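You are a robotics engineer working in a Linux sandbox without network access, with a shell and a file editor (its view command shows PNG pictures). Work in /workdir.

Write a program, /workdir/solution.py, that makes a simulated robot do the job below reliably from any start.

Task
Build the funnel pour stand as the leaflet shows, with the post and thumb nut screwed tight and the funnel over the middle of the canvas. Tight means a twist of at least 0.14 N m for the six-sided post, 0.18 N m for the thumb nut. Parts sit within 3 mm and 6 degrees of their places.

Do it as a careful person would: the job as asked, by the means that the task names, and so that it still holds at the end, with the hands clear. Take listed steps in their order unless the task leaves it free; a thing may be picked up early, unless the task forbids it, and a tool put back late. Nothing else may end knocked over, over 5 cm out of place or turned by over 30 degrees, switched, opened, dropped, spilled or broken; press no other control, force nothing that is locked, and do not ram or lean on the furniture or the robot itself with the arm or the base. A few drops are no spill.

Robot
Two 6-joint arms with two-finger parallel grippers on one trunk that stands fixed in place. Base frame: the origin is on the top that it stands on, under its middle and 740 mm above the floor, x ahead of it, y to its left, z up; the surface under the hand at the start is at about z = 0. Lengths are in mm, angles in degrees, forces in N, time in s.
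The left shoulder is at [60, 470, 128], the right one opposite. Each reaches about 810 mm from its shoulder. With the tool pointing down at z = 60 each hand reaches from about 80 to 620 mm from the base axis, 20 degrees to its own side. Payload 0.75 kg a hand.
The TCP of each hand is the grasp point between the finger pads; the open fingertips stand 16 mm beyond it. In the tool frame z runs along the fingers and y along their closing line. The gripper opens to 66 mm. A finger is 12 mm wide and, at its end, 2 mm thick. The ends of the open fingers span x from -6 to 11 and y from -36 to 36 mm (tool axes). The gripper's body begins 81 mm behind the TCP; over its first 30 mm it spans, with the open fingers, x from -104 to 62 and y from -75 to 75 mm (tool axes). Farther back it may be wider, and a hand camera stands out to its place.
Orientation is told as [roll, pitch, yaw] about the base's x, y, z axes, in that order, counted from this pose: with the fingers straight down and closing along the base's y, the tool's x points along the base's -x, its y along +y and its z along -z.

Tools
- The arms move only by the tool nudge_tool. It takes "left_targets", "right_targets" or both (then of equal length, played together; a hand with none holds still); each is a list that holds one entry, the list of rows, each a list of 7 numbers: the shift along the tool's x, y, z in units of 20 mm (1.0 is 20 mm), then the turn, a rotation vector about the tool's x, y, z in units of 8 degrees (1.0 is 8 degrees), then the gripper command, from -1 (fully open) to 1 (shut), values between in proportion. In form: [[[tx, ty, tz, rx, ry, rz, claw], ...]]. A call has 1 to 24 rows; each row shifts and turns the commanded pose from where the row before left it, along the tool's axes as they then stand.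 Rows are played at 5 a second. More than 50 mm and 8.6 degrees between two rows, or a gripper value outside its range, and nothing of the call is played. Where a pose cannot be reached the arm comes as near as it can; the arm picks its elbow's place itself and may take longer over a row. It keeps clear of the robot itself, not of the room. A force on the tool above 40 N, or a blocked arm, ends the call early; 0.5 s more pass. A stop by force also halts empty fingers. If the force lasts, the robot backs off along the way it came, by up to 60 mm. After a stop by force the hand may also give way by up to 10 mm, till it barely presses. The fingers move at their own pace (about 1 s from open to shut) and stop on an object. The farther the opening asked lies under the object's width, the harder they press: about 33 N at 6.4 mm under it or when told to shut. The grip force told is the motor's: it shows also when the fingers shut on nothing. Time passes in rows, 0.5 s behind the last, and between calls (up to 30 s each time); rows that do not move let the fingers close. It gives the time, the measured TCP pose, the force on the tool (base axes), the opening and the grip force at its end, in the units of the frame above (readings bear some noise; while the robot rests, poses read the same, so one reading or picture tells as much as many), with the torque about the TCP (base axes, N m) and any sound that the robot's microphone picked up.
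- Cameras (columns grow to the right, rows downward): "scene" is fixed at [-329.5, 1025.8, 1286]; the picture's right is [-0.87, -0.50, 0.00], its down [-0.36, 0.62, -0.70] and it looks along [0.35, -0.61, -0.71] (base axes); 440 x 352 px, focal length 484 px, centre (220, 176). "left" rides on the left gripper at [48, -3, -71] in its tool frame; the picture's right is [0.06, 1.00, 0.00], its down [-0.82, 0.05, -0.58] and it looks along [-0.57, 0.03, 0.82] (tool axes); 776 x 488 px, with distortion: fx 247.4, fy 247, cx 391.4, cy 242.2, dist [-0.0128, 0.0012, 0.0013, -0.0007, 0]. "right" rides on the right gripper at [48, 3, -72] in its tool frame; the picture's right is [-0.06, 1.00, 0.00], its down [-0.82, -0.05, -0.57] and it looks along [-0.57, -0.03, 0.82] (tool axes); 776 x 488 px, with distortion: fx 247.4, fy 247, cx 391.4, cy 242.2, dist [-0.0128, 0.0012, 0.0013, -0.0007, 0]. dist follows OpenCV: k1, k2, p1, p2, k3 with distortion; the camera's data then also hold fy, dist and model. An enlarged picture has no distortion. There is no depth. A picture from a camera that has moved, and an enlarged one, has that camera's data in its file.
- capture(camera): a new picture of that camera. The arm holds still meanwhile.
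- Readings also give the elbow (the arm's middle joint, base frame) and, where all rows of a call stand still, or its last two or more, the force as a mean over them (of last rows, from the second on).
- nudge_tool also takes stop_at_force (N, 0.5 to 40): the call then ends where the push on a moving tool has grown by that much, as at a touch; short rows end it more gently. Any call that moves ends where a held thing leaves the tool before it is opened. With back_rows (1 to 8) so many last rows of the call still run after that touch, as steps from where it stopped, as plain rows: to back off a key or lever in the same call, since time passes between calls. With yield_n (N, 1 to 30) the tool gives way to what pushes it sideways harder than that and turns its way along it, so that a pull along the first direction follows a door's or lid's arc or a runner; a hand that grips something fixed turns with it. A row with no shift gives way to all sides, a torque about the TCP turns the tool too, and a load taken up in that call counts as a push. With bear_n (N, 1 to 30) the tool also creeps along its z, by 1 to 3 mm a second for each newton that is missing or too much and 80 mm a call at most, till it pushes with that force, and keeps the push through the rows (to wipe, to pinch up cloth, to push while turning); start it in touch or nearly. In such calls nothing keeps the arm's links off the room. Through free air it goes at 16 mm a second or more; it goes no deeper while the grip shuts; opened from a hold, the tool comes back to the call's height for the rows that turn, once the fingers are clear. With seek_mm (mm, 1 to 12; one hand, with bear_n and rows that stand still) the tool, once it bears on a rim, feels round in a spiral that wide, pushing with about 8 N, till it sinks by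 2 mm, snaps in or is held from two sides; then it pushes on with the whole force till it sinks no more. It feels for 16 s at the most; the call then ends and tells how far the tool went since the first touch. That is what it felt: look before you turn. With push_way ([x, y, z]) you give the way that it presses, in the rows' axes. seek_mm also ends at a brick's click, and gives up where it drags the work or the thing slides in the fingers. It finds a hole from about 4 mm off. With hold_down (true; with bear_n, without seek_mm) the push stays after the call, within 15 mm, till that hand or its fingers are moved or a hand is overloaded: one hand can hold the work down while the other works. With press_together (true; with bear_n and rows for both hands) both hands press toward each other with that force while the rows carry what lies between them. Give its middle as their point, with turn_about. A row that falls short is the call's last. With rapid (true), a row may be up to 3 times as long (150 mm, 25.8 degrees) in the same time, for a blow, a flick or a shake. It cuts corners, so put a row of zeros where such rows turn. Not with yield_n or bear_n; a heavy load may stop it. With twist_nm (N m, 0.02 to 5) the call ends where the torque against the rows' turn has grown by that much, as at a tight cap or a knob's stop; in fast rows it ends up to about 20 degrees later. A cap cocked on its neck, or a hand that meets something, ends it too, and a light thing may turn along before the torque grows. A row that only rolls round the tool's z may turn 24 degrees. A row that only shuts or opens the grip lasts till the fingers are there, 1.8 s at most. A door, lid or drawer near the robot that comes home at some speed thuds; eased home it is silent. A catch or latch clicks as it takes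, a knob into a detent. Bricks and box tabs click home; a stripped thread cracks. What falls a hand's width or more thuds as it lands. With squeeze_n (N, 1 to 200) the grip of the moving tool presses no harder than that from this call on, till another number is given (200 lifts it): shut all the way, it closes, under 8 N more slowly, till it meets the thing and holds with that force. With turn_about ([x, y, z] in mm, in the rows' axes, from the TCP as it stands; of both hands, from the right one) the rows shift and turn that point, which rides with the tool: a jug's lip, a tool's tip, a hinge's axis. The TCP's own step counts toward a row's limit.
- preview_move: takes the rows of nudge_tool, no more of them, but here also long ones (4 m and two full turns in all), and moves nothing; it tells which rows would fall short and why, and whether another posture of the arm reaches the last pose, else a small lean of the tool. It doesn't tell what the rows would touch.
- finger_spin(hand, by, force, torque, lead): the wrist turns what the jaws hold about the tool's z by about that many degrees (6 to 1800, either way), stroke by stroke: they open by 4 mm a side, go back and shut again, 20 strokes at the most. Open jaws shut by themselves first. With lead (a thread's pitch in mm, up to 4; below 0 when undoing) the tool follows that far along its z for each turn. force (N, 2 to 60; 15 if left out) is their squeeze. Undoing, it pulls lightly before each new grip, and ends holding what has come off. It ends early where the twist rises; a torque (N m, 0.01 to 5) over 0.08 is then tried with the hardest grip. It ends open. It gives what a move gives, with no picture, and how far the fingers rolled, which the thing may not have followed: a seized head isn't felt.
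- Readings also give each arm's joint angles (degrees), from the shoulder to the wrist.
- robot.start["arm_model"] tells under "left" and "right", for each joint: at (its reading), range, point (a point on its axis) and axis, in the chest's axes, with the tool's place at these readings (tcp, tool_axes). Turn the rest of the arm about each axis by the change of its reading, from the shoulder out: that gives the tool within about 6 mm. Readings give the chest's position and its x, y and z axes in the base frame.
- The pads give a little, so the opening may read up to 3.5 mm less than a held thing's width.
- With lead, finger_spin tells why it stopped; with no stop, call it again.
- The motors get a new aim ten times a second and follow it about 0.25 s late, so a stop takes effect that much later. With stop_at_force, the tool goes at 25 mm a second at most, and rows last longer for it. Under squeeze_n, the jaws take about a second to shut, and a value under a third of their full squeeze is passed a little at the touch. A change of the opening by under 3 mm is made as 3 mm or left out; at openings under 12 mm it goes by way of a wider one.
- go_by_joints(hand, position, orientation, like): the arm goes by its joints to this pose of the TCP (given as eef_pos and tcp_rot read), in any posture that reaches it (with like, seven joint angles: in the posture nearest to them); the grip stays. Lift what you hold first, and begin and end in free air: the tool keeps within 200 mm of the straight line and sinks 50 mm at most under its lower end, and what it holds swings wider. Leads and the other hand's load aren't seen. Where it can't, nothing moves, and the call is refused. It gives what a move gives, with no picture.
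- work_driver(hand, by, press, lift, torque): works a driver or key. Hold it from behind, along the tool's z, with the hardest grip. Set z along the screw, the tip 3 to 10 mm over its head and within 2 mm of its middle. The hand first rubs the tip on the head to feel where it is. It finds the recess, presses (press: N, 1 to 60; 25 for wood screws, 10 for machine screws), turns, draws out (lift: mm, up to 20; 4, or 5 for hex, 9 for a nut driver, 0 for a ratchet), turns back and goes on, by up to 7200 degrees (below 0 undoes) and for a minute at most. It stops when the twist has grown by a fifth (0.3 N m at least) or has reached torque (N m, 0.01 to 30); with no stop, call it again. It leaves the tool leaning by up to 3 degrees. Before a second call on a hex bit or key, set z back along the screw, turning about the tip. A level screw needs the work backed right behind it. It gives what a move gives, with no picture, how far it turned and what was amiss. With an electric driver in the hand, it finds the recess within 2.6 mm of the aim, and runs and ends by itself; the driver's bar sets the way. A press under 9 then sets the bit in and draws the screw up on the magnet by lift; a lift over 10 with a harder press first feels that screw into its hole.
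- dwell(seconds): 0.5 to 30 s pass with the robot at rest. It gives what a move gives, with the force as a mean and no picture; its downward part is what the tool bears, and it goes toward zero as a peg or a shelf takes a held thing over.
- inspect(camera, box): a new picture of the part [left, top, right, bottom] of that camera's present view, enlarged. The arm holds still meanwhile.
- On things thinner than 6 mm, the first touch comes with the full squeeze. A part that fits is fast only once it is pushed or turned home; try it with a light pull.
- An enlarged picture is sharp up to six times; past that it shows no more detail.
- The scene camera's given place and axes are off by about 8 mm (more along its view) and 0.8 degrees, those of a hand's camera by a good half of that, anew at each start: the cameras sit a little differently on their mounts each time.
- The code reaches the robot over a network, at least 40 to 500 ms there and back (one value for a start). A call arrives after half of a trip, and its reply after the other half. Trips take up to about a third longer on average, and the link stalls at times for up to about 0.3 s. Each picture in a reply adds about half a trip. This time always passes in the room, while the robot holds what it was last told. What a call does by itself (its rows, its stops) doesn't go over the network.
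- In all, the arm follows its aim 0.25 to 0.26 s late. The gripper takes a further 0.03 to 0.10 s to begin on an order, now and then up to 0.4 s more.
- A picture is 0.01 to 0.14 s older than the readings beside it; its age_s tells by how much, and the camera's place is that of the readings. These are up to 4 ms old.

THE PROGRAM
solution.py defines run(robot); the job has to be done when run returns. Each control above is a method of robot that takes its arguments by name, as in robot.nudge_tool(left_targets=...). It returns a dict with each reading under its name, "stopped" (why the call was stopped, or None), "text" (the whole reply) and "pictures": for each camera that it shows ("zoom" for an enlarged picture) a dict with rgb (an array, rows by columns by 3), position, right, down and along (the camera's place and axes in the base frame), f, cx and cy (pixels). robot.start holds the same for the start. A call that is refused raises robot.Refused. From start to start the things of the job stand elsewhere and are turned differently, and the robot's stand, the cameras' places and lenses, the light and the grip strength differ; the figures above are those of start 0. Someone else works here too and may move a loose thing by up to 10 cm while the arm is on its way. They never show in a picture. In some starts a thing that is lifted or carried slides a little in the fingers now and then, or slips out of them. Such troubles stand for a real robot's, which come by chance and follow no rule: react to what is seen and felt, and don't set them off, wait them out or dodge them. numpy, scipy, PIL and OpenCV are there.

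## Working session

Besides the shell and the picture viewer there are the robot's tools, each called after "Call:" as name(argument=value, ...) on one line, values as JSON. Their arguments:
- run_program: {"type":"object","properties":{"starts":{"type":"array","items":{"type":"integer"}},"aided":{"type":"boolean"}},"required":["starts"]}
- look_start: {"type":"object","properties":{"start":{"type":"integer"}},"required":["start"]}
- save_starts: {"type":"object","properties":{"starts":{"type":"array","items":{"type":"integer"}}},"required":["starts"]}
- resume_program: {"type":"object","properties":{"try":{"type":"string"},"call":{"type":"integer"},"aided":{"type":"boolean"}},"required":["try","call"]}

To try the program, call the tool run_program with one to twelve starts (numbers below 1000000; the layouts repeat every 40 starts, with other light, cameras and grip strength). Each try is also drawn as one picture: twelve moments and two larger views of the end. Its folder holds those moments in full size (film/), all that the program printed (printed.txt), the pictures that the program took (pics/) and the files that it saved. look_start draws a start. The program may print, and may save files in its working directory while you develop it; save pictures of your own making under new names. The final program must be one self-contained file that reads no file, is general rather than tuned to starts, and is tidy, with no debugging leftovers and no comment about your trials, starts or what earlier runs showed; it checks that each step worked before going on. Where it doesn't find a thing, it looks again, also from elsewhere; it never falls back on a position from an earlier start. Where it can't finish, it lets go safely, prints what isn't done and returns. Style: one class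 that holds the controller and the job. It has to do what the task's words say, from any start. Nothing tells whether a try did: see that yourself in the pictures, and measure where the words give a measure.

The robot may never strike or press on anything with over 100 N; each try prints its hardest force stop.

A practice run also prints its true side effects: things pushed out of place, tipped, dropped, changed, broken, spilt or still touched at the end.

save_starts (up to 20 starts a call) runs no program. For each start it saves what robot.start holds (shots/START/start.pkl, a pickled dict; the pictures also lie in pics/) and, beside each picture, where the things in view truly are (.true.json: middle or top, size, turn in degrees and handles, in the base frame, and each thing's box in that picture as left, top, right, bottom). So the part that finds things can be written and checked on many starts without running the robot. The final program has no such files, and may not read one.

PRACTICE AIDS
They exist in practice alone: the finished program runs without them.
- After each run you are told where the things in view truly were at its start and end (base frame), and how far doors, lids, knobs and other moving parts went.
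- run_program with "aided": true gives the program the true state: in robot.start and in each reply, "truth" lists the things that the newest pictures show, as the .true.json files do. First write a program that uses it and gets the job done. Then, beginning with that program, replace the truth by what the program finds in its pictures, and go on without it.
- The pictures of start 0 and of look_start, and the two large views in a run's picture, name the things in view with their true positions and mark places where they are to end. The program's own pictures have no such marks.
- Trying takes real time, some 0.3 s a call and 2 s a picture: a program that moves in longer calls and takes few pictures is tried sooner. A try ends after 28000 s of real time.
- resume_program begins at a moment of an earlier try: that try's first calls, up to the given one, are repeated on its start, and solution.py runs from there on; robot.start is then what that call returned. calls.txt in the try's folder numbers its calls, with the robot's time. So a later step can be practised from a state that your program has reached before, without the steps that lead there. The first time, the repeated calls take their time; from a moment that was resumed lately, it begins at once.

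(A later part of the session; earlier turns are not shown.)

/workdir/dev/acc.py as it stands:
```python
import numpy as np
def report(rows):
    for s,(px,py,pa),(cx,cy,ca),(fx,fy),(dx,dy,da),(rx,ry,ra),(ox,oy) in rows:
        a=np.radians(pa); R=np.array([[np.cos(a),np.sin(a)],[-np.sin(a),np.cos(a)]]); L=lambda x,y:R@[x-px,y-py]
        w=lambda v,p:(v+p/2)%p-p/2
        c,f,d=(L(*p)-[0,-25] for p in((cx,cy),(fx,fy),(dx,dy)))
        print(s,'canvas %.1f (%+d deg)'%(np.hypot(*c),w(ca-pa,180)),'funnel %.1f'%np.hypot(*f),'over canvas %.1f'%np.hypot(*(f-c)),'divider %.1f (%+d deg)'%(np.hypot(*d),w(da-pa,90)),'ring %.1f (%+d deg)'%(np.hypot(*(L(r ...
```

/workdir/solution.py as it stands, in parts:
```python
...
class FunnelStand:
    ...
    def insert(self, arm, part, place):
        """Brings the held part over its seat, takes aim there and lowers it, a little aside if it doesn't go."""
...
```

Call:
run_program(starts=[420,454])

```text
start 420: the program ran to its end; ended at 1677 s after 948 calls; force stops 0; side effects: none; picture: runs/060_start420/film.png
truly, at the start (base frame, mm): drip pan middle [309.0, 14.0, 11.0], turned -96.0 degrees; canvas riser middle [413.0, 411.0, 15.0], turned 110.0 degrees; canvas riser middle [405.0, 246.0, 21.0], turned 90.0 degrees; canvas riser middle [358.0, 205.0, 21.0], turned -94.0 degrees; small canvas middle [275.0, 275.0, 49.0], turned -90.0 degrees; spacer sleeve middle [475.0, -250.0, 9.0], turned -92.0 degrees; ring arm middle [287.0, -295.0, 16.0], turned 81.0 degrees; pouring funnel middle [390.0, -195.0, 49.0], turned 90.0 degrees; funnel divider middle [302.0, -147.0, 28.0], turned -3.0 degrees; six-sided post middle [405.0, -335.0, 82.0], turned 90.0 degrees; thumb nut middle [137.0, -191.0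, 8.0], turned 11.0 degrees; funnel board middle [315.0, -255.0, 31.0], turned -90.0 degrees; riser board middle [315.0, 275.0, 21.0], turned -90.0 degrees; funnel stand leaflet middle [579.0, 17.0, 133.0], turned -86.0 degrees; red painting t-shirt middle [256.0, -529.0, 35.0], its own corners (two of the hem, then the upper outer ends) [[197.0, -553.0, 1.0], [247.0, -506.0, 1.0], [362.0, -539.0, 1.0], [281.0, -568.0, 1.0]], the middle of its top edge [272.0, -550.0, 77.0], 17% lying open
truly, at the end (base frame, mm): drip pan middle [186.0, -17.0, 11.0], turned -94.0 degrees; canvas riser middle [194.0, -79.0, 23.0], turned -118.0 degrees; canvas riser middle [121.0, -73.0, 23.0], turned 0.0 degrees; canvas riser middle [202.0, 41.0, 23.0], turned -85.0 degrees; canvas riser middle [130.0, 46.0, 23.0], turned 19.0 degrees; small canvas middle [163.0, -15.0, 46.0], turned 86.0 degrees; spacer sleeve middle [266.0, -23.0, 101.0], turned -72.0 degrees; ring arm middle [206.0, -19.0, 136.0], turned -94.0 degrees; pouring funnel middle [162.0, -16.0, 121.0], turned -114.0 degrees; funnel divider middle [163.0, -15.0, 159.0], turned 85.0 degrees; six-sided post middle [266.0, -23.0, 84.0], turned 41.0 degrees; thumb nut middle [266.0, -23.0, 154.0], turned -36.0 degrees; riser board middle [315.0, 275.0, 21.0], turned -90.0 degrees; red painting t-shirt middle [256.0, -529.0, 35.0], its own corners (two of the hem, then the upper outer ends) [[197.0, -553.0, 1.0], [247.0, -506.0, 1.0], [362.0, -539.0, 1.0], [281.0, -568.0, 1.0]], the middle of its top edge [272.0, -550.0, 77.0], 17% lying open; funnel board middle [314.0, -255.0, 31.0], turned -90.0 degrees; yellow towel middle [285.0, 536.0, 22.0], its own corners [[229.0, 581.0, 1.0], [191.0, 496.0, 28.0], [217.0, 469.0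, 1.0], [424.0, 474.0, 3.0]], 28% lying open
The stand is built.

start 454: the program ran to its end; ended at 1681 s after 895 calls; force stops 0; side effects: none; picture: runs/060_start454/film.png
truly, at the start (base frame, mm): drip pan middle [349.0, 12.0, 11.0], turned -90.0 degrees; canvas riser middle [398.0, 230.0, 21.0], turned -35.0 degrees; canvas riser middle [451.0, 332.0, 21.0], turned 7.0 degrees; canvas riser middle [272.0, 189.0, 21.0], turned 15.0 degrees; canvas riser middle [379.0, 155.0, 19.0], turned 41.0 degrees; small canvas middle [329.0, 276.0, 49.0], turned -93.0 degrees; spacer sleeve middle [454.0, -261.0, 31.0], turned -101.0 degrees; ring arm middle [380.0, -334.0, 16.0], turned -1.0 degrees; pouring funnel middle [470.0, -130.0, 23.0], turned 43.0 degrees; funnel divider middle [329.0, -189.0, 28.0], turned -106.0 degrees; six-sided post middle [455.0, -335.0, 82.0], turned 90.0 degrees; thumb nut middle [187.0, -192.0, 8.0], turned -171.0 degrees; riser board middle [369.0, 275.0, 21.0], turned -93.0 degrees; funnel board middle [365.0, -255.0, 31.0], turned -90.0 degrees; funnel stand leaflet middle [640.0, 0.0, 133.0], turned -92.0 degrees; red painting t-shirt middle [306.0, -529.0, 35.0], its own corners (two of the hem, then the upper outer ends) [[246.0, -553.0, 1.0], [297.0, -506.0, 1.0], [412.0, -540.0, 1.0], [330.0, -568.0, 1.0]], the middle of its top edge [322.0, -550.0, 77.0], 17% lying open
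truly, at the end (base frame, mm): drip pan middle [194.0, -14.0, 11.0], turned -98.0 degrees; canvas riser middle [142.0, 53.0, 23.0], turned 60.0 degrees; canvas riser middle [213.0, 44.0, 23.0], turned 51.0 degrees; canvas riser middle [125.0, -65.0, 23.0], turned -130.0 degrees; canvas riser middle [196.0, -75.0, 23.0], turned -46.0 degrees; small canvas middle [169.0, -11.0, 46.0], turned 82.0 degrees; spacer sleeve middle [273.0, -26.0, 101.0], turned 69.0 degrees; ring arm middle [214.0, -17.0, 136.0], turned -99.0 degrees; pouring funnel middle [170.0, -11.0, 121.0], turned 50.0 degrees; funnel divider middle [169.0, -12.0, 158.0], turned -99.0 degrees; six-sided post middle [273.0, -26.0, 84.0], turned 36.0 degrees; thumb nut middle [273.0, -26.0, 154.0], turned -106.0 degrees; red painting t-shirt middle [306.0, -529.0, 35.0], its own corners (two of the hem, then the upper outer ends) [[246.0, -553.0, 1.0], [297.0, -506.0, 1.0], [412.0, -540.0, 1.0], [330.0, -568.0, 1.0]], the middle of its top edge [322.0, -550.0, 77.0], 17% lying open; riser board middle [369.0, 274.0, 21.0], turned -93.0 degrees; funnel board middle [363.0, -255.0, 31.0], turned -91.0 degrees
The stand is built.
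```

```bash
cd /workdir; python - <<'E'
import sys; sys.path.insert(0,'dev')
from acc import report
report([(420,(186,-17,-94),(163,-15,86),(162,-16),(163,-15,85),(206,-19,-94),(266,-23)),
(454,(194,-14,-98),(169,-11,82),(170,-11),(169,-12,-99),(214,-17,-99),(273,-26))])
E
cmp solution.py solution_058.py && echo final-in-place
```

```text
420 canvas 2.0 (+0 deg) funnel 1.2 over canvas 1.4 divider 2.0 (-1 deg) ring 0.6 (+0 deg) post 0.5 div local [-0.4  1.9] canvas local [-0.4  1.9]
454 canvas 0.5 (+0 deg) funnel 0.9 over canvas 1.0 divider 1.5 (-1 deg) ring 0.3 (-1 deg) post 0.9 div local [ 1.5 -0. ] canvas local [ 0.5 -0.2]
final-in-place
```

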